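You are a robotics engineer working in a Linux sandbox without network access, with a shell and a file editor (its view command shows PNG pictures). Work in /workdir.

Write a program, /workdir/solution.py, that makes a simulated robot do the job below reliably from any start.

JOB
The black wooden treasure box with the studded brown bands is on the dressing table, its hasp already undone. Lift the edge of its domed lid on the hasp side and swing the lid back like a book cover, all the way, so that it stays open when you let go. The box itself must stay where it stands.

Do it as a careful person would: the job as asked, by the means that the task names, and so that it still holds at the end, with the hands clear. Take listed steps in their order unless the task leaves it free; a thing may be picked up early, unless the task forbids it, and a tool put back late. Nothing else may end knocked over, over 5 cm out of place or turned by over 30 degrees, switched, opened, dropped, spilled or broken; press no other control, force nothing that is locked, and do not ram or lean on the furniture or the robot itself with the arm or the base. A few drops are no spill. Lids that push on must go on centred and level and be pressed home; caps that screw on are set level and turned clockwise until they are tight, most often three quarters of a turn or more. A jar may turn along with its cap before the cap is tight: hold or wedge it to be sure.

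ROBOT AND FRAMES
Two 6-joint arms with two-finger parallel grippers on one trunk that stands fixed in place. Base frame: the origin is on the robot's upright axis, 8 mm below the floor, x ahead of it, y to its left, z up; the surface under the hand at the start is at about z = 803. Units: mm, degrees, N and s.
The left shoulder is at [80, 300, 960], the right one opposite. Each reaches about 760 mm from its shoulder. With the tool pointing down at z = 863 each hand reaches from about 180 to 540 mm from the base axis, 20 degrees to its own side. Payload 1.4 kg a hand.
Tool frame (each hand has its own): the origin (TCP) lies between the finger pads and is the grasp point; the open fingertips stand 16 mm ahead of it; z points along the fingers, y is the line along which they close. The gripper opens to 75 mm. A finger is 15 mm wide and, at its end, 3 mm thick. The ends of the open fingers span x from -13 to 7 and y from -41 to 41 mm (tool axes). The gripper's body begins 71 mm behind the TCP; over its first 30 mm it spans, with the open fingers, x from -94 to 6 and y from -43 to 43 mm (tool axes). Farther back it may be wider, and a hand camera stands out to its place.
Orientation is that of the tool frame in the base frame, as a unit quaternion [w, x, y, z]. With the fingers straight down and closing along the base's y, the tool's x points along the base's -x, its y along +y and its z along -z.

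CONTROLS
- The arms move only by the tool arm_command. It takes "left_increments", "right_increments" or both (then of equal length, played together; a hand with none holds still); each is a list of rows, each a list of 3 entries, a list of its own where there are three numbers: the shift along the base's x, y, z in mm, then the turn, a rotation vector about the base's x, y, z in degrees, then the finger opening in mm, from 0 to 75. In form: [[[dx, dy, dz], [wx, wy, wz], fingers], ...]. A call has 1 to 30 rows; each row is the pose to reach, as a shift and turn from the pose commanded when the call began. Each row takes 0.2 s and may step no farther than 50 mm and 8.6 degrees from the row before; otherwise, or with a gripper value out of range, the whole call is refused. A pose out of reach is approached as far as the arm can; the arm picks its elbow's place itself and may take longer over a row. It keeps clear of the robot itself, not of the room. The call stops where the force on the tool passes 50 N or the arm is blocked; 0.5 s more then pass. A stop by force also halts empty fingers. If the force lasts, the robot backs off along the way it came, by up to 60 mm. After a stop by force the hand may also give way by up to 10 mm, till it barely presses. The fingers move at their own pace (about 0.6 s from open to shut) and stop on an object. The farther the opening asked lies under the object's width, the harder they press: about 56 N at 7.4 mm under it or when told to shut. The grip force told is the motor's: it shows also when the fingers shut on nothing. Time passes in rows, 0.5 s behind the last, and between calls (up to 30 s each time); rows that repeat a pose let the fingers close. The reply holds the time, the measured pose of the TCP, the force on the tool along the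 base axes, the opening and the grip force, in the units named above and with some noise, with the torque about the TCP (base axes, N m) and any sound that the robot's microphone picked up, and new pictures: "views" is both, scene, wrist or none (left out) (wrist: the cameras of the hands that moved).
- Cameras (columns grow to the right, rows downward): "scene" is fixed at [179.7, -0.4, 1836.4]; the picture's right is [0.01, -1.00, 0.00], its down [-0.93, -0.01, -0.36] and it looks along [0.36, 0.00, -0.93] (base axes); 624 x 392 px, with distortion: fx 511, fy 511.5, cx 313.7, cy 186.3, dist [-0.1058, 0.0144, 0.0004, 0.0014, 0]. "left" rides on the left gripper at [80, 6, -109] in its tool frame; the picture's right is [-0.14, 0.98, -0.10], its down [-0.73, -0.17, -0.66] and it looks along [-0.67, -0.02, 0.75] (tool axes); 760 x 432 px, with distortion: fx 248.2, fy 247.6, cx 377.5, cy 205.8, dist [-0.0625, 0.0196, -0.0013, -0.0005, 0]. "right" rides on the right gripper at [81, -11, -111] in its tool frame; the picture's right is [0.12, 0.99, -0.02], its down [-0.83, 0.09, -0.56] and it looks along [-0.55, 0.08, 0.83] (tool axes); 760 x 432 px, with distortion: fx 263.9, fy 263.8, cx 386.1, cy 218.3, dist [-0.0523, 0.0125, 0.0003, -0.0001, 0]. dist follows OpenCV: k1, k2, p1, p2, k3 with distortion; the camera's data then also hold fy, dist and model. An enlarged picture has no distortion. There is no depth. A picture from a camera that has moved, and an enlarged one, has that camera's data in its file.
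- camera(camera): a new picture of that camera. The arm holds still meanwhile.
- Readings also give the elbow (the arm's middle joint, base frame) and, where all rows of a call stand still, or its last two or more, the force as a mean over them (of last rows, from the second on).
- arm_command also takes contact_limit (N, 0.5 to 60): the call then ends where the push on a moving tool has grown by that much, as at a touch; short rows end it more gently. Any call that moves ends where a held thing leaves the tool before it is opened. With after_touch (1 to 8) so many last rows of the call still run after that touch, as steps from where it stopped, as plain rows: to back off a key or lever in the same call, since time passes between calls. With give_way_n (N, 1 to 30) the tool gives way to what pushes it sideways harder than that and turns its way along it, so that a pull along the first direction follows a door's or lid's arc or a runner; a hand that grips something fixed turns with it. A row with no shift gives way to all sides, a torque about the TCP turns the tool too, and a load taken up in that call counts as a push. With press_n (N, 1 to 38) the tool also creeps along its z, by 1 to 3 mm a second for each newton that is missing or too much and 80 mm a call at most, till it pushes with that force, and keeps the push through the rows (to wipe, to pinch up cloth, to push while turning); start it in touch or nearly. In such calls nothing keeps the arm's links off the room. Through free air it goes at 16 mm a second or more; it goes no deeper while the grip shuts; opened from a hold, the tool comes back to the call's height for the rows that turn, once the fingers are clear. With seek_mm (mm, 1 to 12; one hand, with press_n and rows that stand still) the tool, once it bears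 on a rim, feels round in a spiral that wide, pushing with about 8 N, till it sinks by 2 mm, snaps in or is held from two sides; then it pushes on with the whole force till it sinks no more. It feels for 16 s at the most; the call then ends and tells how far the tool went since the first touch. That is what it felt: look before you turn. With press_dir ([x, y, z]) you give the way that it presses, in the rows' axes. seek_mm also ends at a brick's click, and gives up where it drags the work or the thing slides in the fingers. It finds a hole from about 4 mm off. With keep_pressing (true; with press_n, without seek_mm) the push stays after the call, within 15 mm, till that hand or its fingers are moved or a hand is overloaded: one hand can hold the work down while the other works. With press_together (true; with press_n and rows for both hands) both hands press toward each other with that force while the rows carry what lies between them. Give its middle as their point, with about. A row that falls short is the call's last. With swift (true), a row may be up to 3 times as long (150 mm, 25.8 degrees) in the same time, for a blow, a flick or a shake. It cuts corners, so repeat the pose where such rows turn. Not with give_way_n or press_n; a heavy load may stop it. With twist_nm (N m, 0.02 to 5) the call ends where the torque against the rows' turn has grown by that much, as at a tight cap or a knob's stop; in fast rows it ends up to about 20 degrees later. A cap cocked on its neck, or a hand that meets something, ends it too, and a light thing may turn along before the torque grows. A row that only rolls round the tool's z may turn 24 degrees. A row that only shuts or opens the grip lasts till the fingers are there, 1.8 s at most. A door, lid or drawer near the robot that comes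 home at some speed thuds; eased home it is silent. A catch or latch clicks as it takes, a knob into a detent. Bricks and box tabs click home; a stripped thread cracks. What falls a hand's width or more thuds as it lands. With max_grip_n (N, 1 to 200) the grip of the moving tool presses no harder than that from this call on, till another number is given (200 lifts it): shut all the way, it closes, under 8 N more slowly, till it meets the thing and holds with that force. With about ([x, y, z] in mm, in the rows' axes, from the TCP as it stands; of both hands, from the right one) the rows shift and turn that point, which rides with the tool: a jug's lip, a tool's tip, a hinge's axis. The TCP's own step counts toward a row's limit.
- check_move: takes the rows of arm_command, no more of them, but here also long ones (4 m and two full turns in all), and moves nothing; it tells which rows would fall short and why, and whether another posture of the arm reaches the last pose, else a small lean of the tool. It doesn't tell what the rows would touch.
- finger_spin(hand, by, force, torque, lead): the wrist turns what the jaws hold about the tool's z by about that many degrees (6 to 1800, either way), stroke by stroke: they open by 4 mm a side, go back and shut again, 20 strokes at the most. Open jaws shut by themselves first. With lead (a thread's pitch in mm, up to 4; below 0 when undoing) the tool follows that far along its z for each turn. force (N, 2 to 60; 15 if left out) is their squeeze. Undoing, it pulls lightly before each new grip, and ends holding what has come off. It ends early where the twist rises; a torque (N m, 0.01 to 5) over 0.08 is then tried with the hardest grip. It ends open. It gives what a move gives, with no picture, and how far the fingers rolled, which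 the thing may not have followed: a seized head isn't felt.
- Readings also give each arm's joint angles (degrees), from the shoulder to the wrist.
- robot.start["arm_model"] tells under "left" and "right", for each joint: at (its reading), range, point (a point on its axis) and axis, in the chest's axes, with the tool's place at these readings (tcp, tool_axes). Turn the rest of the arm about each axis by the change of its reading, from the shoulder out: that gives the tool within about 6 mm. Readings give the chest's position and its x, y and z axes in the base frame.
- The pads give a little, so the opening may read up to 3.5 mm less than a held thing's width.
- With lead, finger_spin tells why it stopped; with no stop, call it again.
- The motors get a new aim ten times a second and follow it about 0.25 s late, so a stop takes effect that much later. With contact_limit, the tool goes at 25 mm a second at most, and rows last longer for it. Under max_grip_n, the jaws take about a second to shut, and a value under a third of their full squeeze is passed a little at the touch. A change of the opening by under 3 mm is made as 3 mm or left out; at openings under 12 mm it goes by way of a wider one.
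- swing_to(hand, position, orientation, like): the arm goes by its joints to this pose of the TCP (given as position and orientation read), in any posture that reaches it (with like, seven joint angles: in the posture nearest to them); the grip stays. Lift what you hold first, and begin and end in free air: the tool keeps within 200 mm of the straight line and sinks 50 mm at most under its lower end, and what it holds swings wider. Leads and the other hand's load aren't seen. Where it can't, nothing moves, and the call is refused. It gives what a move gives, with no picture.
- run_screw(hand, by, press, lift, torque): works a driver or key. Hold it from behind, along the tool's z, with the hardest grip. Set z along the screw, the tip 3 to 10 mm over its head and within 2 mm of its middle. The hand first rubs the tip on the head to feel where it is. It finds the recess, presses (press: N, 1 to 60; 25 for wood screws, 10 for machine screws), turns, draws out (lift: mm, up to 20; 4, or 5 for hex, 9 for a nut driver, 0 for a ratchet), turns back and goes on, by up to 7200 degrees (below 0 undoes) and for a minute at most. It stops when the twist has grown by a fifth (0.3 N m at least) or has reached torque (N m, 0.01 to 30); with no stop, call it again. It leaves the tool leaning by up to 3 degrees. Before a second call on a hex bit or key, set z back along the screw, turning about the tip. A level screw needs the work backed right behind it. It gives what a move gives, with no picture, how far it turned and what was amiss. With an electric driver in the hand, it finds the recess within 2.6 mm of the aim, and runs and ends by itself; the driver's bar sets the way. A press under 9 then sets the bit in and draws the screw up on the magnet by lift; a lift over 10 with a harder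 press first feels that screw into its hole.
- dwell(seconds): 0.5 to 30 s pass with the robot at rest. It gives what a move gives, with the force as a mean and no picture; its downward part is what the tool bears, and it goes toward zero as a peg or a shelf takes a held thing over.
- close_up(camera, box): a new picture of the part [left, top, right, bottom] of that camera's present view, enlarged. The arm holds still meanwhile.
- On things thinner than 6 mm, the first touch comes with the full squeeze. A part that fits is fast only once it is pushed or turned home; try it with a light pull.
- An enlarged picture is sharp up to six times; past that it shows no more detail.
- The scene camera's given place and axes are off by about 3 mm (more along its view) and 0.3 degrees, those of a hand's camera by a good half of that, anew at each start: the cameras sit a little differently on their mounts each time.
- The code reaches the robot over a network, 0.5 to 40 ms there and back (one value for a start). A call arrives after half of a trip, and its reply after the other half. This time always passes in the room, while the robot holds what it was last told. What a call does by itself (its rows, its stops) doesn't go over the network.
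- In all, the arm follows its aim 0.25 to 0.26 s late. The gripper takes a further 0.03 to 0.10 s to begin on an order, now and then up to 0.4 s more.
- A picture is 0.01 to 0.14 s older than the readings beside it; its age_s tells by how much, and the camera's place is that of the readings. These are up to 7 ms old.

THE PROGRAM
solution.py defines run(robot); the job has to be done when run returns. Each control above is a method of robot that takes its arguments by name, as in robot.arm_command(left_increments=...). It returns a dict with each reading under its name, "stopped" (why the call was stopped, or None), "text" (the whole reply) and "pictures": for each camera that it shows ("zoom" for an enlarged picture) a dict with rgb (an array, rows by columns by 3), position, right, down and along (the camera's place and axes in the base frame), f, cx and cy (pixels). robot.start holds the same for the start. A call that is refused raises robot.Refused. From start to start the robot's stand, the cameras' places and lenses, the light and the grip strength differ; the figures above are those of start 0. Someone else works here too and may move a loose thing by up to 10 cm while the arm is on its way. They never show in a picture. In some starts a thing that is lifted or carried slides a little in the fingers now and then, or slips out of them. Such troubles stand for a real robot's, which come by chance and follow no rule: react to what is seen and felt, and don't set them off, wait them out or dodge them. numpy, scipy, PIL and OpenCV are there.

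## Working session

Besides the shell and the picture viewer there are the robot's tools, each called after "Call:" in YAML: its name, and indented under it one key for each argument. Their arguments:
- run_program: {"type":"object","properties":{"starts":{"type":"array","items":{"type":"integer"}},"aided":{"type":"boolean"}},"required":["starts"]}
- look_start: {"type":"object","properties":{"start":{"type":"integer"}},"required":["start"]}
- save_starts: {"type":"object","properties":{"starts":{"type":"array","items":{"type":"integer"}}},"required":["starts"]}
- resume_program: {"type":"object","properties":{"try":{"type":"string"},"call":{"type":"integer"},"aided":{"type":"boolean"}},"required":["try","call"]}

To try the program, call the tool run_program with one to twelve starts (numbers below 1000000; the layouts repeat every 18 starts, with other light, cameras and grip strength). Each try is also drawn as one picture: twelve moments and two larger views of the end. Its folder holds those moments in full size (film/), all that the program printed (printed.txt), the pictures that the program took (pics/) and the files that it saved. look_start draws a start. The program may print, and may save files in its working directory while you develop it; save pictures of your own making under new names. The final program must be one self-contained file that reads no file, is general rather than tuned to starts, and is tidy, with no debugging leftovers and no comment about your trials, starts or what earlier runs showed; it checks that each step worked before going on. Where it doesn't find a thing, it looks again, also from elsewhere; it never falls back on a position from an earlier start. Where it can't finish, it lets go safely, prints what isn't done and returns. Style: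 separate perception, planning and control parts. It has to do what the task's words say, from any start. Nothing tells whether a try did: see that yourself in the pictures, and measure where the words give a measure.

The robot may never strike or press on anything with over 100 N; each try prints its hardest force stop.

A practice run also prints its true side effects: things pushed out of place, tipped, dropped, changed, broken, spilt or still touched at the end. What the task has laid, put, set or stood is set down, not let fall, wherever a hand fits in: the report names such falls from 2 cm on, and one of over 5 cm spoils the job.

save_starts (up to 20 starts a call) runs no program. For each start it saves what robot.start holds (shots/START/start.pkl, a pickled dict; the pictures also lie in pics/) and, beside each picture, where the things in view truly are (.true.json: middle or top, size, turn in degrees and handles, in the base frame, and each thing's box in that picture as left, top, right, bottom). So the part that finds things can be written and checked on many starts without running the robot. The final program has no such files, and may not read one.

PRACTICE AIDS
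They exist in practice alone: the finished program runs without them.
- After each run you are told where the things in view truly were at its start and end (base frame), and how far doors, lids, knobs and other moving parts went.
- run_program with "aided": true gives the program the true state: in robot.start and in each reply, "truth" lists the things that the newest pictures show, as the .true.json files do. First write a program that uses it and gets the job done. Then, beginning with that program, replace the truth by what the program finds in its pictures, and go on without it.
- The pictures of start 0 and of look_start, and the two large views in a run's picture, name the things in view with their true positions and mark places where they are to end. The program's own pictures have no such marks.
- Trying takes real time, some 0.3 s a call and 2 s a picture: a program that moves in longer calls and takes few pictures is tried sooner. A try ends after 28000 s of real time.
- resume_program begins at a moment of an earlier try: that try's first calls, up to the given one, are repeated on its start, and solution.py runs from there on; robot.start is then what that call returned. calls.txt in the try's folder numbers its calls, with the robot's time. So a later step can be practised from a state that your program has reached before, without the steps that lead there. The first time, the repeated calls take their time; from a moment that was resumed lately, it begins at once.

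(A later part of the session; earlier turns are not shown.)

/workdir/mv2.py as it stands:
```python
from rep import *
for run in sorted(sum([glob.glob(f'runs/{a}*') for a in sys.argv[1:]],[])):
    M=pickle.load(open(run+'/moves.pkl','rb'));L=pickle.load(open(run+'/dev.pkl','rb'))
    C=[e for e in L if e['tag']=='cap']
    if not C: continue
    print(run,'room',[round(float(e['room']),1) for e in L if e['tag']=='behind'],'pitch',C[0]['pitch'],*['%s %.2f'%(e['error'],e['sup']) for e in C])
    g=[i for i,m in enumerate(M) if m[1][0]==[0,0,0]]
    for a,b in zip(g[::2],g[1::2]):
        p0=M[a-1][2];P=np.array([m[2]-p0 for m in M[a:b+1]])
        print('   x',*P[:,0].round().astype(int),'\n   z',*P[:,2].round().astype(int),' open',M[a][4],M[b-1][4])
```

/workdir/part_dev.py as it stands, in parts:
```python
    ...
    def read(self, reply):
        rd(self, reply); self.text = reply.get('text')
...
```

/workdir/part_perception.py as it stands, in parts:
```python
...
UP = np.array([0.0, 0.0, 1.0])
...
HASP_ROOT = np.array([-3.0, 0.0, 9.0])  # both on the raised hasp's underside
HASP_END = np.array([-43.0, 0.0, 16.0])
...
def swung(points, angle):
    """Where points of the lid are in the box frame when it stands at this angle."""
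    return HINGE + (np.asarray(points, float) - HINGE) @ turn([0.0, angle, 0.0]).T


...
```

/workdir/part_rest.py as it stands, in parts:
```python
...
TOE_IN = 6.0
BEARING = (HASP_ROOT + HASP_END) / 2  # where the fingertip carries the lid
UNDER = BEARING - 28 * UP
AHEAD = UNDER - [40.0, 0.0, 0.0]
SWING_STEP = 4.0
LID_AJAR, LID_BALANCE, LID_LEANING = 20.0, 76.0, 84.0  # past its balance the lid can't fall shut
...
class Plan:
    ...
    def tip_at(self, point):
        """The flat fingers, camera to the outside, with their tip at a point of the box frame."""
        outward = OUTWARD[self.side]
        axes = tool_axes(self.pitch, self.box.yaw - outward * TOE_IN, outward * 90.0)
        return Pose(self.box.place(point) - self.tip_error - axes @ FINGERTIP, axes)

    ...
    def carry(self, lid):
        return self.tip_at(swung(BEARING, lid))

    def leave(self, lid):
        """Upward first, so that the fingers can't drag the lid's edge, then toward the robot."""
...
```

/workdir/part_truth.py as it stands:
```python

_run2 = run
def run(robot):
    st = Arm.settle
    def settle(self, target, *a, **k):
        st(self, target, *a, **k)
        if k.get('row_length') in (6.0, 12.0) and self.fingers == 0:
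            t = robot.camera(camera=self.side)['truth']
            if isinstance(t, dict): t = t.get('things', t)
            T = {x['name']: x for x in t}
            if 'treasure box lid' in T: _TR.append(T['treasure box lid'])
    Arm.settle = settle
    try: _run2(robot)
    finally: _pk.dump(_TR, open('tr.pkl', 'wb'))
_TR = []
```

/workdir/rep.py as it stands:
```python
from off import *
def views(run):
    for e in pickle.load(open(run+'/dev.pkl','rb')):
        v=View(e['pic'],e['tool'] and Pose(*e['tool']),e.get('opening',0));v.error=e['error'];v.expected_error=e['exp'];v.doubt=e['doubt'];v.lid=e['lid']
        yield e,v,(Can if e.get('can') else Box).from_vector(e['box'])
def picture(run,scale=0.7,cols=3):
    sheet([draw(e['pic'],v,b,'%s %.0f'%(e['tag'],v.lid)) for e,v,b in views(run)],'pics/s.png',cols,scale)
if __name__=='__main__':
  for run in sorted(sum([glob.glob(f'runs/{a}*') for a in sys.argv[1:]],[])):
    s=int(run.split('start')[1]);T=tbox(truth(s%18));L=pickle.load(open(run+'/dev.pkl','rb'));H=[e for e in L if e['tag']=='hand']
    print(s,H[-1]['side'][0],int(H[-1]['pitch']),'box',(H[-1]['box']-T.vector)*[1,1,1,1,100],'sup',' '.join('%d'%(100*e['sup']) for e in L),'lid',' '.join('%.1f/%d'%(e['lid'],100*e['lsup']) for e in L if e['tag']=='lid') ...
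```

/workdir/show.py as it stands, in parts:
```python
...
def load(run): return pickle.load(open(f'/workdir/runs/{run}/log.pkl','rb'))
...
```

```bash
cd /workdir && python3 - <<'E'
import pickle,numpy as np
for r in ('014_start202','014_start209'):
    T=pickle.load(open(f'runs/{r}/tr.pkl','rb'))
    print(r,len(T)); 
    for t in T[:3]+T[-2:]: print(t)
E
```

```text
014_start202 26
{'name': 'treasure box lid', 'centre': [567.0, 66.0, 896.0], 'handles': [[501.0, 59.0, 889.0]], 'moves': 'turns', 'axis': [-0.11, 0.99, 0.0], 'pivot': [628.0, 73.0, 874.0], 'now': -0.0, 'shut_open': [0.0, 100.0]}
{'name': 'treasure box lid', 'centre': [567.0, 66.0, 896.0], 'handles': [[501.0, 59.0, 889.0]], 'moves': 'turns', 'axis': [-0.11, 0.99, 0.0], 'pivot': [628.0, 73.0, 874.0], 'now': -0.0, 'shut_open': [0.0, 100.0]}
{'name': 'treasure box lid', 'centre': [569.0, 67.0, 899.0], 'handles': [[502.0, 59.0, 896.0]], 'moves': 'turns', 'axis': [-0.11, 0.99, 0.0], 'pivot': [628.0, 73.0, 874.0], 'now': 3.1, 'shut_open': [0.0, 100.0]}
{'name': 'treasure box lid', 'centre': [667.0, 78.0, 930.0], 'handles': [[672.0, 79.0, 996.0]], 'moves': 'turns', 'axis': [-0.16, 0.99, 0.0], 'pivot': [635.0, 73.0, 874.0], 'now': 100.0, 'shut_open': [0.0, 100.0]}
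{'name': 'treasure box lid', 'centre': [667.0, 78.0, 930.0], 'handles': [[672.0, 79.0, 996.0]], 'moves': 'turns', 'axis': [-0.16, 0.99, 0.0], 'pivot': [635.0, 73.0, 874.0], 'now': 100.0, 'shut_open': [0.0, 100.0]}
014_start209 26
{'name': 'treasure box lid', 'centre': [518.0, -71.0, 854.0], 'handles': [[454.0, -66.0, 848.0]], 'moves': 'turns', 'axis': [0.09, 1.0, 0.0], 'pivot': [576.0, -77.0, 833.0], 'now': -0.0, 'shut_open': [0.0, 100.0]}
{'name': 'treasure box lid', 'centre': [518.0, -71.0, 856.0], 'handles': [[455.0, -66.0, 851.0]], 'moves': 'turns', 'axis': [0.09, 1.0, 0.0], 'pivot': [576.0, -77.0, 833.0], 'now': 1.4, 'shut_open': [0.0, 100.0]}
{'name': 'treasure box lid', 'centre': [519.0, -71.0, 859.0], 'handles': [[456.0, -66.0, 857.0]], 'moves': 'turns', 'axis': [0.09, 1.0, 0.0], 'pivot': [576.0, -77.0, 833.0], 'now': 4.4, 'shut_open': [0.0, 100.0]}
{'name': 'treasure box lid', 'centre': [612.0, -80.0, 887.0], 'handles': [[616.0, -80.0, 950.0]], 'moves': 'turns', 'axis': [0.1, 1.0, 0.0], 'pivot': [580.0, -77.0, 833.0], 'now': 100.0, 'shut_open': [0.0, 100.0]}
{'name': 'treasure box lid', 'centre': [612.0, -80.0, 887.0], 'handles': [[616.0, -80.0, 950.0]], 'moves': 'turns', 'axis': [0.1, 1.0, 0.0], 'pivot': [580.0, -77.0, 833.0], 'now': 100.0, 'shut_open': [0.0, 100.0]}
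```

```bash
cd /workdir && cat > slide.py <<'E'
import pickle,numpy as np,glob,sys
for r in sorted(sum([glob.glob(f'runs/{a}*') for a in sys.argv[1:]],[])):
    T=pickle.load(open(f'{r}/tr.pkl','rb'))
    p0=np.array(T[0]['pivot']);a0=T[0]['axis'][0]
    print(r[5:],' '.join('%.0f:%d'%(t['now'],t['pivot'][0]-p0[0]) for t in T),'dy',T[-1]['pivot'][1]-p0[1],'yaw %.1f'%np.degrees(T[-1]['axis'][0]-a0))
E
python3 slide.py 014
```

```text
014_start202 -0:0 -0:0 3:0 7:1 10:0 14:1 17:2 22:3 26:3 30:3 34:3 38:4 41:4 46:4 50:4 53:4 57:4 61:4 64:4 69:4 100:7 100:7 100:7 100:7 100:7 100:7 dy 0.0 yaw -2.9
014_start209 -0:0 1:0 4:0 7:0 11:1 14:1 18:1 21:2 24:2 28:2 33:2 36:2 40:2 45:2 48:2 52:2 57:2 60:2 65:2 69:2 74:2 100:4 100:4 100:4 100:4 100:4 dy 0.0 yaw 0.6
```

```bash
cd /workdir && cp part_rest.py old/part_rest_014.py && python3 - <<'E'
s=open('part_rest.py').read()
s=s.replace('''BEARING = (HASP_ROOT + HASP_END) / 2  # where the fingertip carries the lid
UNDER = BEARING - 28 * UP
''','''BEARING = (HASP_ROOT + HASP_END) / 2  # where the fingertip carries the lid
DRAW = np.array([4.0, 0.0, 0.0])  # drawn back early in the lift, against the hasp's wedging the box away
UNDER = BEARING + DRAW - 28 * UP
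''')
s=s.replace('''        return self.tip_at(swung(BEARING, lid))

    def leave''','''        return self.tip_at(swung(BEARING + np.interp(lid, [0.0, 32.0], [1.0, 0.0]) * DRAW, lid))

    def leave''')
open('part_rest.py','w').write(s)
E
cat part_perception.py part_rest.py part_dev.py part_truth.py > solution.py && python3 -c "import solution"
```

```text
(no output)
```

Call:
run_program:
  starts: [202,209,118,204]
  aided: true

```text
start 202: the program ran to its end; ended at 124 s after 134 calls; force stops 0; side effects: none; picture: runs/015_start202/film.png
truly, at the start (base frame, mm): treasure box lid middle [567.0, 66.0, 896.0], turned to -0.0 degrees (shut 0.0, open 100.0); speaker play button middle [567.0, 425.0, 824.0], slid to -0.0 (shut 0.0, open 2.0); speaker power button middle [562.0, 453.0, 824.0], slid to -0.0 (shut 0.0, open 2.0); portable radio speaker middle [589.0, 443.0, 802.0], turned -80.0 degrees; charging cable plug middle [497.0, -508.0, 786.0], turned 112.0 degrees; no smoking sign middle [571.0, -463.0, 783.0], turned -89.0 degrees; mascara cap middle [643.0, -384.0, 792.0], turned -63.0 degrees; treasure box hasp middle [480.0, 56.0, 890.0], turned to 100.0 degrees (shut 0.0, open 100.0); white charging cable middle [538.0, -523.0, 786.0]; lilac liner brush middle [676.0, 268.0, 886.0], turned -168.0 degrees; silver mascara middle [667.0, -370.0, 792.0], turned -63.0 degrees; no entry sign middle [596.0, -496.0, 784.0], turned -91.0 degrees; square perfume bottle middle [690.0, 348.0, 922.0], turned -78.0 degrees; treasure box middle [562.0, 66.0, 827.0], turned -84.0 degrees; square perfume bottle cap middle [690.0, 348.0, 968.0], turned -78.0 degrees; charging cable plug middle [561.0, -549.0, 788.0], turned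 -96.0 degrees
truly, at the end (base frame, mm): treasure box lid middle [667.0, 79.0, 930.0], turned to 100.0 degrees (shut 0.0, open 100.0); speaker play button middle [567.0, 425.0, 824.0], slid to -0.0 (shut 0.0, open 2.0); speaker power button middle [562.0, 453.0, 824.0], slid to -0.0 (shut 0.0, open 2.0); charging cable plug middle [497.0, -508.0, 786.0], turned 112.0 degrees; portable radio speaker middle [589.0, 443.0, 802.0], turned -80.0 degrees; no smoking sign middle [571.0, -463.0, 783.0], turned -89.0 degrees; white charging cable middle [538.0, -523.0, 786.0]; mascara cap middle [643.0, -384.0, 792.0], turned -63.0 degrees; square perfume bottle cap middle [690.0, 348.0, 968.0], turned -78.0 degrees; lilac liner brush middle [676.0, 268.0, 886.0], turned -168.0 degrees; square perfume bottle middle [690.0, 348.0, 922.0], turned -78.0 degrees; pink body mist cap middle [694.0, 397.0, 993.0], turned -56.0 degrees; charging cable plug middle [561.0, -549.0, 788.0], turned -96.0 degrees; no entry sign middle [596.0, -496.0, 784.0], turned -91.0 degrees; pink body mist middle [694.0, 397.0, 934.0], turned -56.0 degrees; treasure box middle [569.0, 63.0, 827.0], turned -81.0 degrees
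truly, parts that move: treasure box lid turns from 0 (shut) to 100 (open) degrees: -0 at the start, -0 to 100 on the way, 100 at the end; speaker play button slides from 0 (shut) to 2 (open) mm: -0 at the start, -0 to -0 on the way, -0 at the end; speaker power button slides from 0 (shut) to 2 (open) mm: -0 at the start, -0 to -0 on the way, -0 at the end; treasure box hasp turns from 0 (shut) to 100 (open) degrees: 100 at the start, 100 to 100 on the way, 100 at the end; curler handle turns from 0 (shut) to 15 (open) degrees: -0 at the start, -0 to -0 on the way, -0 at the end; wide table drawer slides from 0 (shut) to 288 (open) mm: -0 at the start, -0 to -0 on the way, -0 at the end; lotion pump slides from 0 (shut) to 9 (open) mm: -0 at the start, -0 to -0 on the way, -0 at the end; peach perfume bottle spray button slides from 0 (shut) to 4 (open) mm: -0 at the start, -0 to -0 on the way, -0 at the end
can [696.6 114.3 770.2] room -15.7
can [730.2 128.8 769.6] room 18.0
The lid is open all the way and the hands are clear.

start 209: the program ran to its end; ended at 120 s after 137 calls; force stops 0; side effects: none; picture: runs/015_start209/film.png
truly, at the start (base frame, mm): treasure box lid middle [518.0, -71.0, 854.0], turned to -0.0 degrees (shut 0.0, open 100.0); dry shampoo can cap middle [581.0, -352.0, 839.0], turned 176.0 degrees; speaker power button middle [587.0, 288.0, 784.0], slid to -0.0 (shut 0.0, open 1.0); dry shampoo can middle [581.0, -352.0, 787.0], turned 176.0 degrees; speaker play button middle [586.0, 261.0, 784.0], slid to -0.0 (shut 0.0, open 1.0); roll-on cap middle [621.0, -239.0, 821.0], turned -158.0 degrees; portable radio speaker middle [610.0, 274.0, 764.0], turned -91.0 degrees; treasure box hasp middle [434.0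, -64.0, 848.0], turned to 100.0 degrees (shut 0.0, open 100.0); roll-on deodorant middle [621.0, -239.0, 788.0], turned -158.0 degrees; powder jar lid middle [659.0, -383.0, 864.0], turned -95.0 degrees; small face mist cap middle [668.0, -323.0, 842.0], turned -131.0 degrees; powder jar middle [659.0, -383.0, 852.0], turned -95.0 degrees; setting spray middle [640.0, -440.0, 892.0], turned -138.0 degrees; treasure box middle [513.0, -71.0, 788.0], turned -95.0 degrees; deodorant spray button middle [678.0, -285.0, 921.0], slid to -0.0 (shut 0.0, open 3.0); mascara cap middle [563.0, -529.0, 814.0], turned -145.0 degrees
truly, at the end (base frame, mm): treasure box lid middle [611.0, -80.0, 887.0], turned to 100.0 degrees (shut 0.0, open 100.0); dry shampoo can cap middle [581.0, -352.0, 839.0], turned 176.0 degrees; dry shampoo can middle [581.0, -352.0, 787.0], turned 176.0 degrees; speaker power button middle [587.0, 288.0, 784.0], slid to -0.0 (shut 0.0, open 1.0); speaker play button middle [586.0, 261.0, 784.0], slid to -0.0 (shut 0.0, open 1.0); setting spray cap middle [640.0, -440.0, 952.0], turned -138.0 degrees; charging cable plug middle [343.0, -590.0, 749.0], turned 100.0 degrees; no smoking sign middle [420.0, -562.0, 745.0], turned -100.0 degrees; mascara cap middle [563.0, -529.0, 814.0], turned -145.0 degrees; roll-on cap middle [621.0, -239.0, 821.0], turned -158.0 degrees; setting spray middle [640.0, -440.0, 892.0], turned -138.0 degrees; portable radio speaker middle [610.0, 274.0, 764.0], turned -91.0 degrees; powder jar lid middle [659.0, -383.0, 864.0], turned -95.0 degrees; white charging cable middle [378.0, -611.0, 748.0]; deodorant spray button middle [678.0, -285.0, 921.0], slid to -0.0 (shut 0.0, open 3.0); powder jar middle [659.0, -383.0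, 852.0], turned -95.0 degrees
truly, parts that move: treasure box lid turns from 0 (shut) to 100 (open) degrees: -0 at the start, -0 to 100 on the way, 100 at the end; speaker power button slides from 0 (shut) to 1 (open) mm: -0 at the start, -0 to -0 on the way, -0 at the end; speaker play button slides from 0 (shut) to 1 (open) mm: -0 at the start, -0 to -0 on the way, -0 at the end; treasure box hasp turns from 0 (shut) to 100 (open) degrees: 100 at the start, 100 to 100 on the way, 100 at the end; deodorant spray button slides from 0 (shut) to 3 (open) mm: -0 at the start, -0 to -0 on the way, -0 at the end; lotion pump slides from 0 (shut) to 9 (open) mm: -0 at the start, -0 to -0 on the way, -0 at the end; peach perfume bottle spray button slides from 0 (shut) to 4 (open) mm: -0 at the start, -0 to -0 on the way, -0 at the end; wide table drawer slides from 0 (shut) to 273 (open) mm: -0 at the start, -0 to -0 on the way, -0 at the end
can [ 651.7 -107.9  739.9] room -4.3
can [ 660.6 -107.6  739.4] room 4.9
The lid is open all the way and the hands are clear.

start 118: the program ran to its end; ended at 65 s after 87 calls; force stops 0; side effects: none; picture: runs/015_start118/film.png
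truly, at the start (base frame, mm): treasure box lid middle [478.0, 93.0, 920.0], turned to -0.0 degrees (shut 0.0, open 100.0); no smoking sign middle [438.0, -458.0, 803.0], turned -93.0 degrees; speaker play button middle [508.0, 466.0, 846.0], slid to -0.0 (shut 0.0, open 2.0); treasure box hasp middle [388.0, 90.0, 913.0], turned to 100.0 degrees (shut 0.0, open 100.0); lilac liner brush middle [609.0, 294.0, 912.0], turned -172.0 degrees; mascara cap middle [590.0, -402.0, 881.0], turned -138.0 degrees; charging cable plug middle [358.0, -498.0, 807.0], turned 107.0 degrees; no entry sign middle [462.0, -494.0, 805.0], turned -95.0 degrees; silver mascara middle [590.0, -402.0, 849.0], turned -138.0 degrees; treasure box middle [473.0, 93.0, 849.0], turned -88.0 degrees; speaker power button middle [505.0, 496.0, 846.0], slid to -0.0 (shut 0.0, open 2.0); white charging cable middle [399.0, -517.0, 806.0]; portable radio speaker middle [533.0, 484.0, 823.0], turned -84.0 degrees; square perfume bottle middle [630.0, 376.0, 949.0], turned -83.0 degrees; dry shampoo can cap middle [615.0, -157.0, 907.0], turned -126.0 degrees; charging cable plug middle [421.0, -546.0, 809.0], turned -101.0 degrees
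truly, at the end (base frame, mm): treasure box lid middle [576.0, 96.0, 955.0], turned to 100.0 degrees (shut 0.0, open 100.0); charging cable plug middle [358.0, -498.0, 807.0], turned 107.0 degrees; no smoking sign middle [438.0, -458.0, 803.0], turned -93.0 degrees; white charging cable middle [399.0, -517.0, 806.0]; speaker play button middle [508.0, 466.0, 846.0], slid to -0.0 (shut 0.0, open 2.0); no entry sign middle [462.0, -494.0, 805.0], turned -95.0 degrees; mascara cap middle [590.0, -402.0, 881.0], turned -138.0 degrees; charging cable plug middle [421.0, -546.0, 809.0], turned -101.0 degrees; lilac liner brush middle [609.0, 294.0, 912.0], turned -172.0 degrees; portable radio speaker middle [533.0, 484.0, 823.0], turned -84.0 degrees; treasure box middle [474.0, 91.0, 849.0], turned -87.0 degrees; square perfume bottle cap middle [630.0, 376.0, 996.0], turned -83.0 degrees; silver mascara middle [590.0, -402.0, 849.0], turned -138.0 degrees; square perfume bottle middle [630.0, 376.0, 949.0], turned -83.0 degrees; pink body mist cap middle [638.0, 426.0, 1023.0], turned -61.0 degrees; pink body mist middle [638.0, 426.0, 962.0], turned -61.0 degrees
truly, parts that move: treasure box lid turns from 0 (shut) to 100 (open) degrees: -0 at the start, -0 to 100 on the way, 100 at the end; speaker play button slides from 0 (shut) to 2 (open) mm: -0 at the start, -0 to -0 on the way, -0 at the end; treasure box hasp turns from 0 (shut) to 100 (open) degrees: 100 at the start, 100 to 100 on the way, 100 at the end; speaker power button slides from 0 (shut) to 2 (open) mm: -0 at the start, -0 to -0 on the way, -0 at the end; curler handle turns from 0 (shut) to 15 (open) degrees: -0 at the start, -0 to -0 on the way, -0 at the end; wide table drawer slides from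 0 (shut) to 301 (open) mm: -0 at the start, -0 to -0 on the way, -0 at the end; lotion pump slides from 0 (shut) to 10 (open) mm: -0 at the start, -0 to -0 on the way, -0 at the end
can [633.  117.7 807.2] room 0.9
The lid is open all the way and the hands are clear.

start 204: the program ran to its end; ended at 164 s after 160 calls; force stops 0; side effects: mousse tipped; pink polish was pushed out of place; mousse was pushed out of place; picture: runs/015_start204/film.png
truly, at the start (base frame, mm): treasure box lid middle [588.0, -77.0, 816.0], turned to -0.0 degrees (shut 0.0, open 100.0); treasure box hasp middle [509.0, -71.0, 811.0], turned to 100.0 degrees (shut 0.0, open 100.0); treasure box middle [583.0, -77.0, 755.0], turned -94.0 degrees; green mousse can cap middle [700.0, -77.0, 914.0], turned -82.0 degrees; dry shampoo can cap middle [643.0, -338.0, 806.0], turned -139.0 degrees; roll-on cap middle [660.0, -271.0, 793.0], turned -82.0 degrees
truly, at the end (base frame, mm): treasure box lid middle [666.0, -78.0, 847.0], turned to 100.0 degrees (shut 0.0, open 100.0); dry shampoo can cap middle [643.0, -338.0, 806.0], turned -139.0 degrees; charging cable plug middle [429.0, -581.0, 718.0], turned 101.0 degrees; roll-on cap middle [660.0, -271.0, 793.0], turned -82.0 degrees; no smoking sign middle [503.0, -554.0, 715.0], turned -99.0 degrees; dry shampoo can middle [643.0, -338.0, 755.0], turned -139.0 degrees; speaker power button middle [648.0, 272.0, 752.0], slid to -0.0 (shut 0.0, open 1.0); speaker play button middle [648.0, 245.0, 752.0], slid to -0.0 (shut 0.0, open 1.0); white charging cable middle [463.0, -602.0, 718.0]; setting spray cap middle [713.0, -432.0, 915.0], turned -136.0 degrees; roll-on deodorant middle [660.0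, -271.0, 758.0], turned -82.0 degrees; mascara cap middle [570.0, -547.0, 725.0], turned -63.0 degrees
truly, parts that move: treasure box lid turns from 0 (shut) to 100 (open) degrees: -0 at the start, -0 to 100 on the way, 100 at the end; treasure box hasp turns from 0 (shut) to 100 (open) degrees: 100 at the start, 100 to 100 on the way, 100 at the end; speaker power button slides from 0 (shut) to 1 (open) mm: -0 at the start, -0 to -0 on the way, -0 at the end; speaker play button slides from 0 (shut) to 1 (open) mm: -0 at the start, -0 to -0 on the way, -0 at the end; wide table drawer slides from 0 (shut) to 264 (open) mm: -0 at the start, -0 to -0 on the way, -0 at the end; deodorant spray button slides from 0 (shut) to 3 (open) mm: -0 at the start, -0 to -0 on the way, -0 at the end; lotion pump slides from 0 (shut) to 8 (open) mm: -0 at the start, -0 to -0 on the way, -0 at the end; peach perfume bottle spray button slides from 0 (shut) to 4 (open) mm: -0 at the start, -0 to -0 on the way, -0 at the end
can [702.2 -76.3 714.4] room -19.1
can [719.3 -80.2 715.8] room -1.5
Attempt 1: the hand's camera doesn't show the box where it was.
can [720.5 -79.4 715.1] room -0.3
The lid is open all the way and the hands are clear.
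```

```bash
cd /workdir && python3 slide.py 015; python3 rep.py 015_start204; python3 mv2.py 015_start204; python3 mv2.py 013_start204; python3 -c "
from rep import *
picture('runs/015_start204',0.6,4)"
```

```text
015_start118 -0:0 -0:0 3:1 6:2 9:2 12:2 16:2 20:2 24:2 27:2 32:2 35:2 39:2 43:2 47:2 51:2 54:2 59:2 62:2 66:2 70:2 95:2 100:1 100:1 100:1 100:1 dy -1.0 yaw -1.1
015_start202 -0:0 1:0 4:0 7:0 10:1 14:1 18:1 22:1 26:1 30:2 34:2 38:2 41:2 46:2 50:3 54:3 57:3 61:3 66:3 69:3 100:3 100:7 100:7 100:7 100:7 100:7 dy 1.0 yaw -2.3
015_start204 -0:0 -0:0 1:1 5:2 7:2 10:2 14:2 16:2 20:2 24:2 28:2 32:2 37:2 40:2 44:2 48:2 52:2 56:2 61:2 64:2 68:2 72:2 100:3 100:-6 100:-6 100:-6 100:-6 dy 4.0 yaw -2.3
015_start209 -0:0 2:0 5:1 8:1 11:1 14:1 18:2 20:2 25:2 28:2 33:2 37:2 40:2 44:2 48:2 52:2 57:2 59:2 64:2 68:2 74:2 100:3 100:3 100:3 100:3 100:3 dy 0.0 yaw 0.6
204 r 14 box [ 2.9  3.6 -0.4 -0.1  0.7] sup 82 85 94 88 84 83 84 71 48 82 83 85 74 60 73 78 71 64 91 lid -1.6/90 0.5/61 0.2/68 20.8/53 102.6/56 98.9/87 d [-3 -2  0] [ 3 -3 -8] [  2  -6 -11] [-4 -2  0] [-1 -2  1] [-4 -2  0] [-1 -2  1] [ 8 -5 -9] [  9  -7 -10] [  6  -5 -11] [ 13  -6 -10]
runs/015_start204 room [-19.1, -1.5, -0.3] pitch 28.0 [ 3.4 -3.4 -8.  -1.   5.5 -1.6] 0.89 [  1.7  -6.3 -11.4   0.8   5.3  -1.4] 0.84
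   x 0 -2 -2 -1 -1 0 3 3 4 4 7 12 16 20 22 28 29 26 28 27 28 
   z 0 1 1 2 3 4 17 17 13 9 7 8 9 11 8 2 6 6 10 1 2  open 30.2 29.9
runs/013_start204 room [-19.0, 5.1] pitch 28.0 [ 5.3 -3.2 -4.7 -1.8 10.5 -2. ] 0.74 [  3.6  -3.2 -12.3  -0.4   8.   -2. ] 0.85 [  4.3  -4.  -12.6  -0.1   6.4  -1.9] 0.90
   x 0 1 2 2 4 4 8 8 11 15 19 24 24 23 22 21 28 27 30 29 27 27 
   z -1 0 1 2 4 4 13 9 5 9 6 2 1 2 4 5 30 9 0 0 0 4  open 30.2 29.9
```

View /workdir/runs/015_start204/film.png

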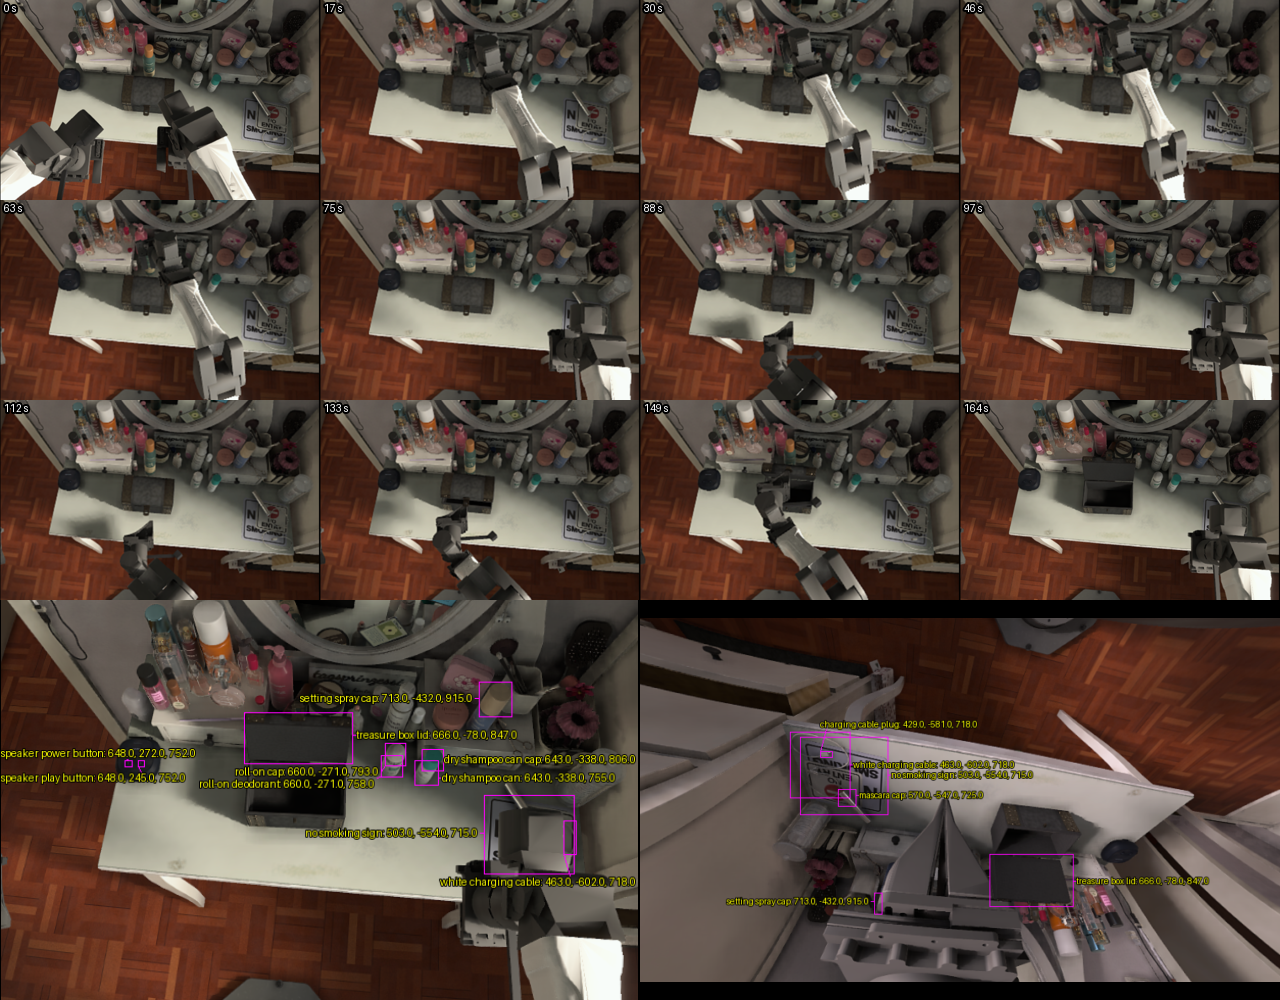

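View /workdir/pics/s.png

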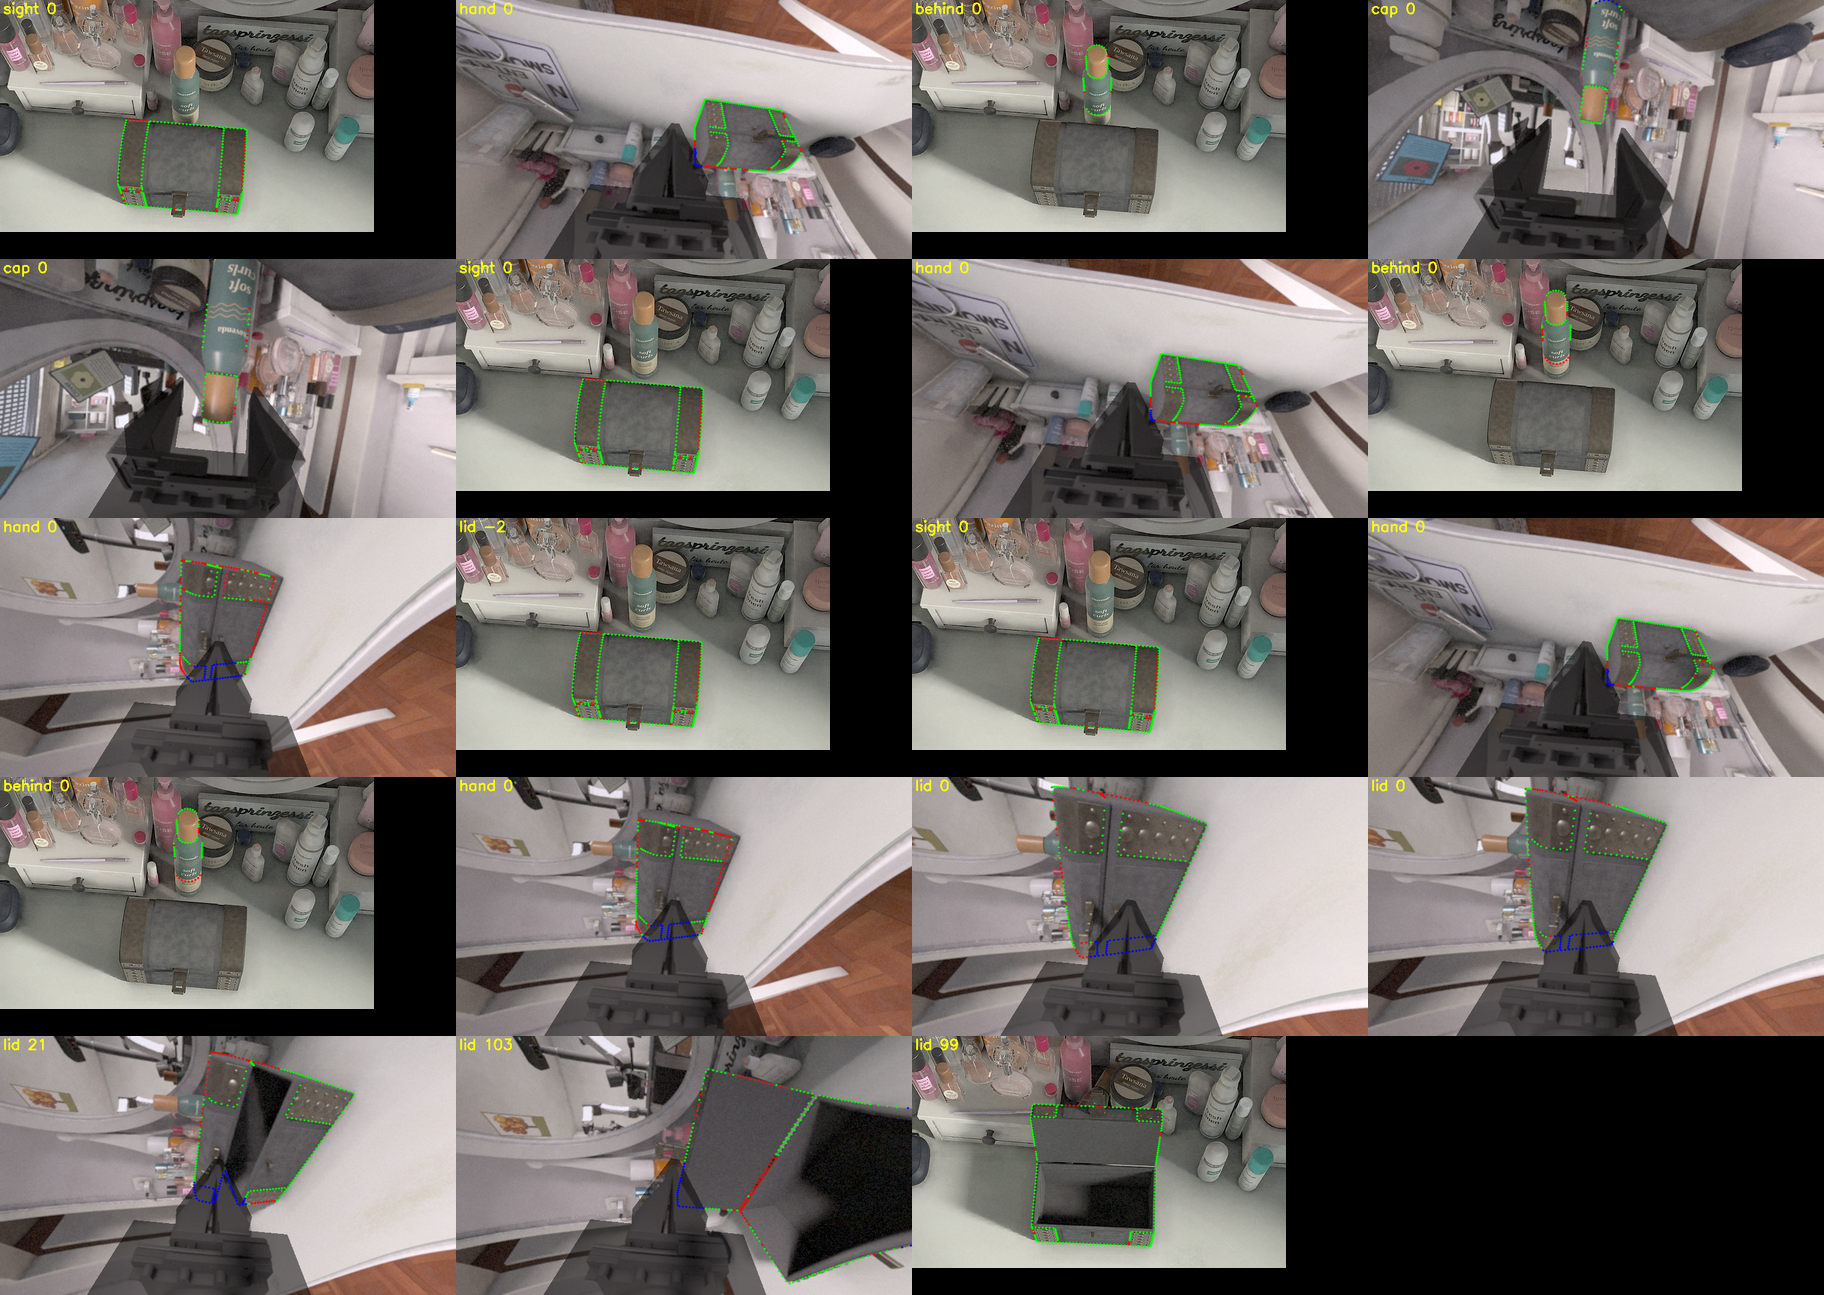

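```bash
cd /workdir && tail -32 runs/015_start204/calls.txt; python3 - <<'E'
import pickle,numpy as np
np.set_printoptions(suppress=True,precision=1,linewidth=200)
M=pickle.load(open('runs/015_start204/moves.pkl','rb'))
for m in M[-12:]: print(m[0],np.array(m[1][0]),np.array(m[1][1]),m[2],m[5][:60].replace('\n',' '), [l for l in m[5].split('\n') if 'ound' in l or 'heard' in l])
for r in ('015_start204','015_start202','015_start118'):
    T=pickle.load(open(f'runs/{r}/tr.pkl','rb'))
    for t in T[-8:-2]: print(t['centre'],t['handles'],t['pivot'],t['now'],t['axis'])
    print()
E
```

```text
129 141.5 s arm_command
130 142.2 s arm_command
131 142.2 s camera
132 143.1 s arm_command
133 143.8 s arm_command
134 144.5 s arm_command
135 145.2 s arm_command
136 145.2 s camera
137 146.1 s arm_command
138 146.8 s arm_command
139 146.8 s camera
140 147.8 s arm_command
141 147.8 s camera
142 148.7 s arm_command
143 148.7 s camera
144 149.6 s arm_command
145 149.6 s camera
146 150.5 s arm_command
147 150.5 s camera
148 151.4 s arm_command
149 151.4 s camera
150 152.9 s dwell
151 153.9 s dwell
152 153.9 s camera
153 155.4 s arm_command
154 156.2 s arm_command
155 156.2 s camera
156 159.3 s arm_command
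157 159.3 s camera
158 163.6 s arm_command
159 163.6 s camera
160 163.6 s close_up
right [-1.  -0.4 -2.8] [ 0.1 -0.1 -0.1] [567.7 -68.6 930.5] time_s: 145.2 left_position: [300.2, 320.1, 999.8] left_orie []
right [ 7.1 -1.3  3.1] [-0.   0.4 -0.1] [570.9 -70.2 930. ] time_s: 146.1 left_position: [300.2, 320.1, 999.8] left_orie []
right [3.9 0.3 3.6] [ 0.5 -0.4 -0.2] [575.2 -70.9 933.2] time_s: 146.8 left_position: [300.2, 320.1, 999.8] left_orie []
right [8.3 0.4 3.3] [-0.2 -0.1 -0.1] [583.7 -69.5 938.5] time_s: 147.8 left_position: [300.2, 320.1, 999.8] left_orie []
right [ 8.8 -1.7  0.4] [-0.2  0.3  0.2] [592.9 -71.6 939.3] time_s: 148.7 left_position: [300.2, 320.1, 999.8] left_orie []
right [ 8.6 -0.2  1.3] [-0.2  0.2  0.4] [601.6 -71.  941.3] time_s: 149.6 left_position: [300.2, 320.1, 999.8] left_orie []
right [ 9.1 -1.5  0.4] [ 0.2 -0.1 -0.4] [610.1 -72.9 941.7] time_s: 150.5 left_position: [300.2, 320.1, 999.8] left_orie []
right [ 9.8 -0.3  0.5] [-0.  -0.1  0.1] [619.8 -73.7 942.7] time_s: 151.4 left_position: [300.2, 320.1, 999.8] left_orie []
right [-14.2   1.7  20.4] [-0.2 -0.1  0.1] [610.2 -73.4 952.5] time_s: 155.4 left_position: [300.2, 320.1, 999.8] left_orie []
right [-4.6  1.3 10.7] [ 0.4 -0.4 -0.1] [605.8 -71.7 963.4] time_s: 156.2 left_position: [300.2, 320.1, 999.8] left_orie []
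right [-151.    10.5   -0.2] [ 0.2 -0.1 -0.2] [454.3 -60.6 963.9] time_s: 159.3 left_position: [300.2, 320.1, 999.8] left_orie []
right [-154.3 -259.4   36.1] [ 64.   51.6 -71.5] [ 297.  -319.4 1003.5] time_s: 163.6 left_position: [300.2, 320.1, 999.8] left_orie []
[639.0, -80.0, 854.0] [[607.0, -77.0, 905.0]] [644.0, -80.0, 796.0] 63.9 [0.08, 1.0, 0.0]
[643.0, -80.0, 855.0] [[616.0, -78.0, 907.0]] [644.0, -80.0, 796.0] 68.2 [0.08, 1.0, 0.0]
[647.0, -81.0, 854.0] [[623.0, -79.0, 909.0]] [644.0, -80.0, 796.0] 72.0 [0.08, 1.0, 0.0]
[674.0, -83.0, 847.0] [[679.0, -83.0, 906.0]] [645.0, -81.0, 796.0] 100.0 [0.08, 1.0, 0.0]
[666.0, -78.0, 847.0] [[670.0, -78.0, 906.0]] [636.0, -77.0, 796.0] 100.0 [0.03, 1.0, 0.0]
[666.0, -78.0, 847.0] [[670.0, -78.0, 906.0]] [636.0, -77.0, 796.0] 100.0 [0.03, 1.0, 0.0]

[626.0, 73.0, 939.0] [[593.0, 69.0, 996.0]] [631.0, 73.0, 874.0] 65.9 [-0.11, 0.99, 0.0]
[630.0, 73.0, 939.0] [[601.0, 70.0, 998.0]] [631.0, 73.0, 874.0] 69.4 [-0.11, 0.99, 0.0]
[663.0, 77.0, 930.0] [[667.0, 77.0, 997.0]] [631.0, 73.0, 874.0] 99.6 [-0.11, 0.99, 0.0]
[667.0, 79.0, 930.0] [[672.0, 79.0, 996.0]] [635.0, 74.0, 874.0] 100.0 [-0.15, 0.99, 0.0]
[667.0, 79.0, 930.0] [[672.0, 79.0, 996.0]] [635.0, 74.0, 874.0] 100.0 [-0.15, 0.99, 0.0]
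[667.0, 79.0, 930.0] [[672.0, 79.0, 996.0]] [635.0, 74.0, 874.0] 100.0 [-0.15, 0.99, 0.0]

[535.0, 94.0, 963.0] [[497.0, 92.0, 1021.0]] [543.0, 94.0, 897.0] 62.4 [-0.05, 1.0, 0.0]
[539.0, 94.0, 964.0] [[505.0, 93.0, 1023.0]] [543.0, 94.0, 897.0] 66.0 [-0.05, 1.0, 0.0]
[544.0, 94.0, 964.0] [[515.0, 93.0, 1026.0]] [543.0, 94.0, 897.0] 70.5 [-0.05, 1.0, 0.0]
[572.0, 96.0, 958.0] [[570.0, 96.0, 1026.0]] [543.0, 94.0, 897.0] 94.7 [-0.05, 1.0, 0.0]
[576.0, 96.0, 955.0] [[581.0, 96.0, 1023.0]] [542.0, 94.0, 897.0] 100.0 [-0.05, 1.0, 0.0]
[576.0, 96.0, 955.0] [[581.0, 96.0, 1023.0]] [542.0, 94.0, 897.0] 100.0 [-0.05, 1.0, 0.0]
```

```bash
cd /workdir && cat > probe.py <<'E'
import time
def poll(robot, n, dt=0.02):
    for i in range(n):
        r = robot.close_up(camera='scene', box=[260,60,370,220])
        t = r['truth']
        if isinstance(t, dict): t = t.get('things', t)
        T = {x['name']: x for x in t}
        L = T.get('treasure box lid', {}); 
        print(r.get('time_s'), L.get('now'), L.get('pivot'), L.get('handles'), 'box', T.get('treasure box', {}).get('centre'), 'cap', T.get('green mousse can cap', {}).get('centre'), 'can', T.get('green mousse can', {}).get('centre'))
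        if i == 0: print([(k, v.get('centre'), v.get('size')) for k, v in T.items()])
        time.sleep(dt)
def run(robot):
    poll(robot, 2, 0.2)
    r = robot.arm_command(right_increments=[[[7.0, -0.3, 0.5], [0, 0, 0], 0]])
    print(r['text'])
    poll(robot, 40)
    print(robot.dwell(seconds=0.5)['text'])
E
cp probe.py solution.py
```

```text
(no output)
```

Call:
resume_program:
  try: "015_start204"
  call: 147
  aided: true

```text
start 204: the program ran to its end; ended at 154 s after 44 calls; force stops 0; side effects: mousse tipped; mousse was pushed out of place; pink polish was pushed out of place; picture: runs/016_start204/film.png
truly, at the start (base frame, mm): treasure box lid middle [588.0, -77.0, 816.0], turned to -0.0 degrees (shut 0.0, open 100.0); treasure box hasp middle [509.0, -71.0, 811.0], turned to 100.0 degrees (shut 0.0, open 100.0); treasure box middle [583.0, -77.0, 755.0], turned -94.0 degrees; green mousse can cap middle [700.0, -77.0, 914.0], turned -82.0 degrees; dry shampoo can cap middle [643.0, -338.0, 806.0], turned -139.0 degrees; roll-on cap middle [660.0, -271.0, 793.0], turned -82.0 degrees
truly, at the end (base frame, mm): treasure box lid middle [666.0, -78.0, 847.0], turned to 100.0 degrees (shut 0.0, open 100.0); treasure box hasp middle [673.0, -79.0, 925.0], turned to 100.0 degrees (shut 0.0, open 100.0); round perfume bottle cap middle [756.0, 61.0, 916.0], turned -98.0 degrees; treasure box middle [577.0, -76.0, 755.0], turned -92.0 degrees; lip balm lid middle [760.0, 0.0, 818.0], turned -90.0 degrees; lip balm pot middle [760.0, 0.0, 812.0], turned -90.0 degrees; red-capped perfume bottle cap middle [801.0, 10.0, 888.0], turned -105.0 degrees; lotion pump middle [821.0, -35.0, 897.0], slid to -0.0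 (shut 0.0, open 8.0); round perfume bottle middle [756.0, 61.0, 857.0], turned -98.0 degrees; nail polish cap middle [745.0, -15.0, 755.0], turned -91.0 degrees; red-capped perfume bottle middle [801.0, 10.0, 844.0], turned -105.0 degrees; sun cream cap middle [752.0, -195.0, 799.0], turned -137.0 degrees; green mousse can middle [732.0, -44.0, 736.0], turned -117.0 degrees; peach perfume bottle spray button middle [796.0, 65.0, 904.0], slid to -0.0 (shut 0.0, open 4.0); lilac liner brush middle [719.0, 87.0, 810.0], turned -178.0 degrees; hair mask lid middle [794.0, -136.0, 777.0], turned -117.0 degrees
truly, parts that move: treasure box lid turns from 0 (shut) to 100 (open) degrees: -0 at the start, -0 to 100 on the way, 100 at the end; treasure box hasp turns from 0 (shut) to 100 (open) degrees: 100 at the start, 100 to 100 on the way, 100 at the end; speaker power button slides from 0 (shut) to 1 (open) mm: -0 at the start, -0 to -0 on the way, -0 at the end; speaker play button slides from 0 (shut) to 1 (open) mm: -0 at the start, -0 to -0 on the way, -0 at the end; wide table drawer slides from 0 (shut) to 264 (open) mm: -0 at the start, -0 to -0 on the way, -0 at the end; deodorant spray button slides from 0 (shut) to 3 (open) mm: -0 at the start, -0 to -0 on the way, -0 at the end; lotion pump slides from 0 (shut) to 8 (open) mm: -0 at the start, -0 to -0 on the way, -0 at the end; peach perfume bottle spray button slides from 0 (shut) to 4 (open) mm: -0 at the start, -0 to -0 on the way, -0 at the end
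, -76.0, 755.0] cap None can [732.0, -44.0, 736.0]
None 100.0 [636.0, -77.0, 796.0] [[670.0, -78.0, 906.0]] box [577.0, -76.0, 755.0] cap None can [732.0, -44.0, 736.0]
None 100.0 [636.0, -77.0, 796.0] [[670.0, -78.0, 906.0]] box [577.0, -76.0, 755.0] cap None can [732.0, -44.0, 736.0]
None 100.0 [636.0, -77.0, 796.0] [[670.0, -78.0, 906.0]] box [577.0, -76.0, 755.0] cap None can [732.0, -44.0, 736.0]
None 100.0 [636.0, -77.0, 796.0] [[670.0, -78.0, 906.0]] box [577.0, -76.0, 755.0] cap None can [732.0, -44.0, 736.0]
None 100.0 [636.0, -77.0, 796.0] [[670.0, -78.0, 906.0]] box [577.0, -76.0, 755.0] cap None can [732.0, -44.0, 736.0]
None 100.0 [636.0, -77.0, 796.0] [[670.0, -78.0, 906.0]] box [577.0, -76.0, 755.0] cap None can [732.0, -44.0, 736.0]
None 100.0 [636.0, -77.0, 796.0] [[670.0, -78.0, 906.0]] box [577.0, -76.0, 755.0] cap None can [732.0, -44.0, 736.0]
None 100.0 [636.0, -77.0, 796.0] [[670.0, -78.0, 906.0]] box [577.0, -76.0, 755.0] cap None can [732.0, -44.0, 736.0]
None 100.0 [636.0, -77.0, 796.0] [[670.0, -78.0, 906.0]] box [577.0, -76.0, 755.0] cap None can [732.0, -44.0, 736.0]
None 100.0 [636.0, -77.0, 796.0] [[670.0, -78.0, 906.0]] box [577.0, -76.0, 755.0] cap None can [732.0, -44.0, 736.0]
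None 100.0 [636.0, -77.0, 796.0] [[670.0, -78.0, 906.0]] box [577.0, -76.0, 755.0] cap None can [732.0, -44.0, 736.0]
None 100.0 [636.0, -77.0, 796.0] [[670.0, -78.0, 906.0]] box [577.0, -76.0, 755.0] cap None can [732.0, -44.0, 736.0]
None 100.0 [636.0, -77.0, 796.0] [[670.0, -78.0, 906.0]] box [577.0, -76.0, 755.0] cap None can [732.0, -44.0, 736.0]
None 100.0 [636.0, -77.0, 796.0] [[670.0, -78.0, 906.0]] box [577.0, -76.0, 755.0] cap None can [732.0, -44.0, 736.0]
time_s: 153.8
left_position: [300.4, 320.1, 1000.0]
left_orientation: [0.087, -0.001, 0.996, 0.0]
left_contact_force: [3.6, -1.0, 1.5]
left_mean force: [3.03, -0.71, 1.62]
left_wrist_torque: [0.01, 0.06, 0.01]
left_opening: 0.0
left_finger_force: 40.9
left_joint angles: [-4.5, -6.2, 0.0, 105.0, 71.2, 89.2, -4.3]
left_elbow: [51.0, 299.1, 1222.0]
right_position: [617.6, -73.7, 942.5]
right_orientation: [-0.442, 0.565, -0.549, 0.428]
right_contact_force: [-4.7, -2.8, 1.2]
right_mean force: [-4.44, -2.5, 0.75]
right_wrist_torque: [0.0, -0.05, -0.01]
right_opening: 0.0
right_finger_force: 0.1
right_joint angles: [33.9, 43.3, 0.0, 96.5, -33.3, 121.1, -81.2]
right_elbow: [227.0, -187.9, 1151.8]
chest position: [-0.1, 0.1, 959.9]
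chest axes: [[1.0, 0.0, 0.0], [0.0, 1.0, 0.0], [0.0, 0.0, 1.0]]
```

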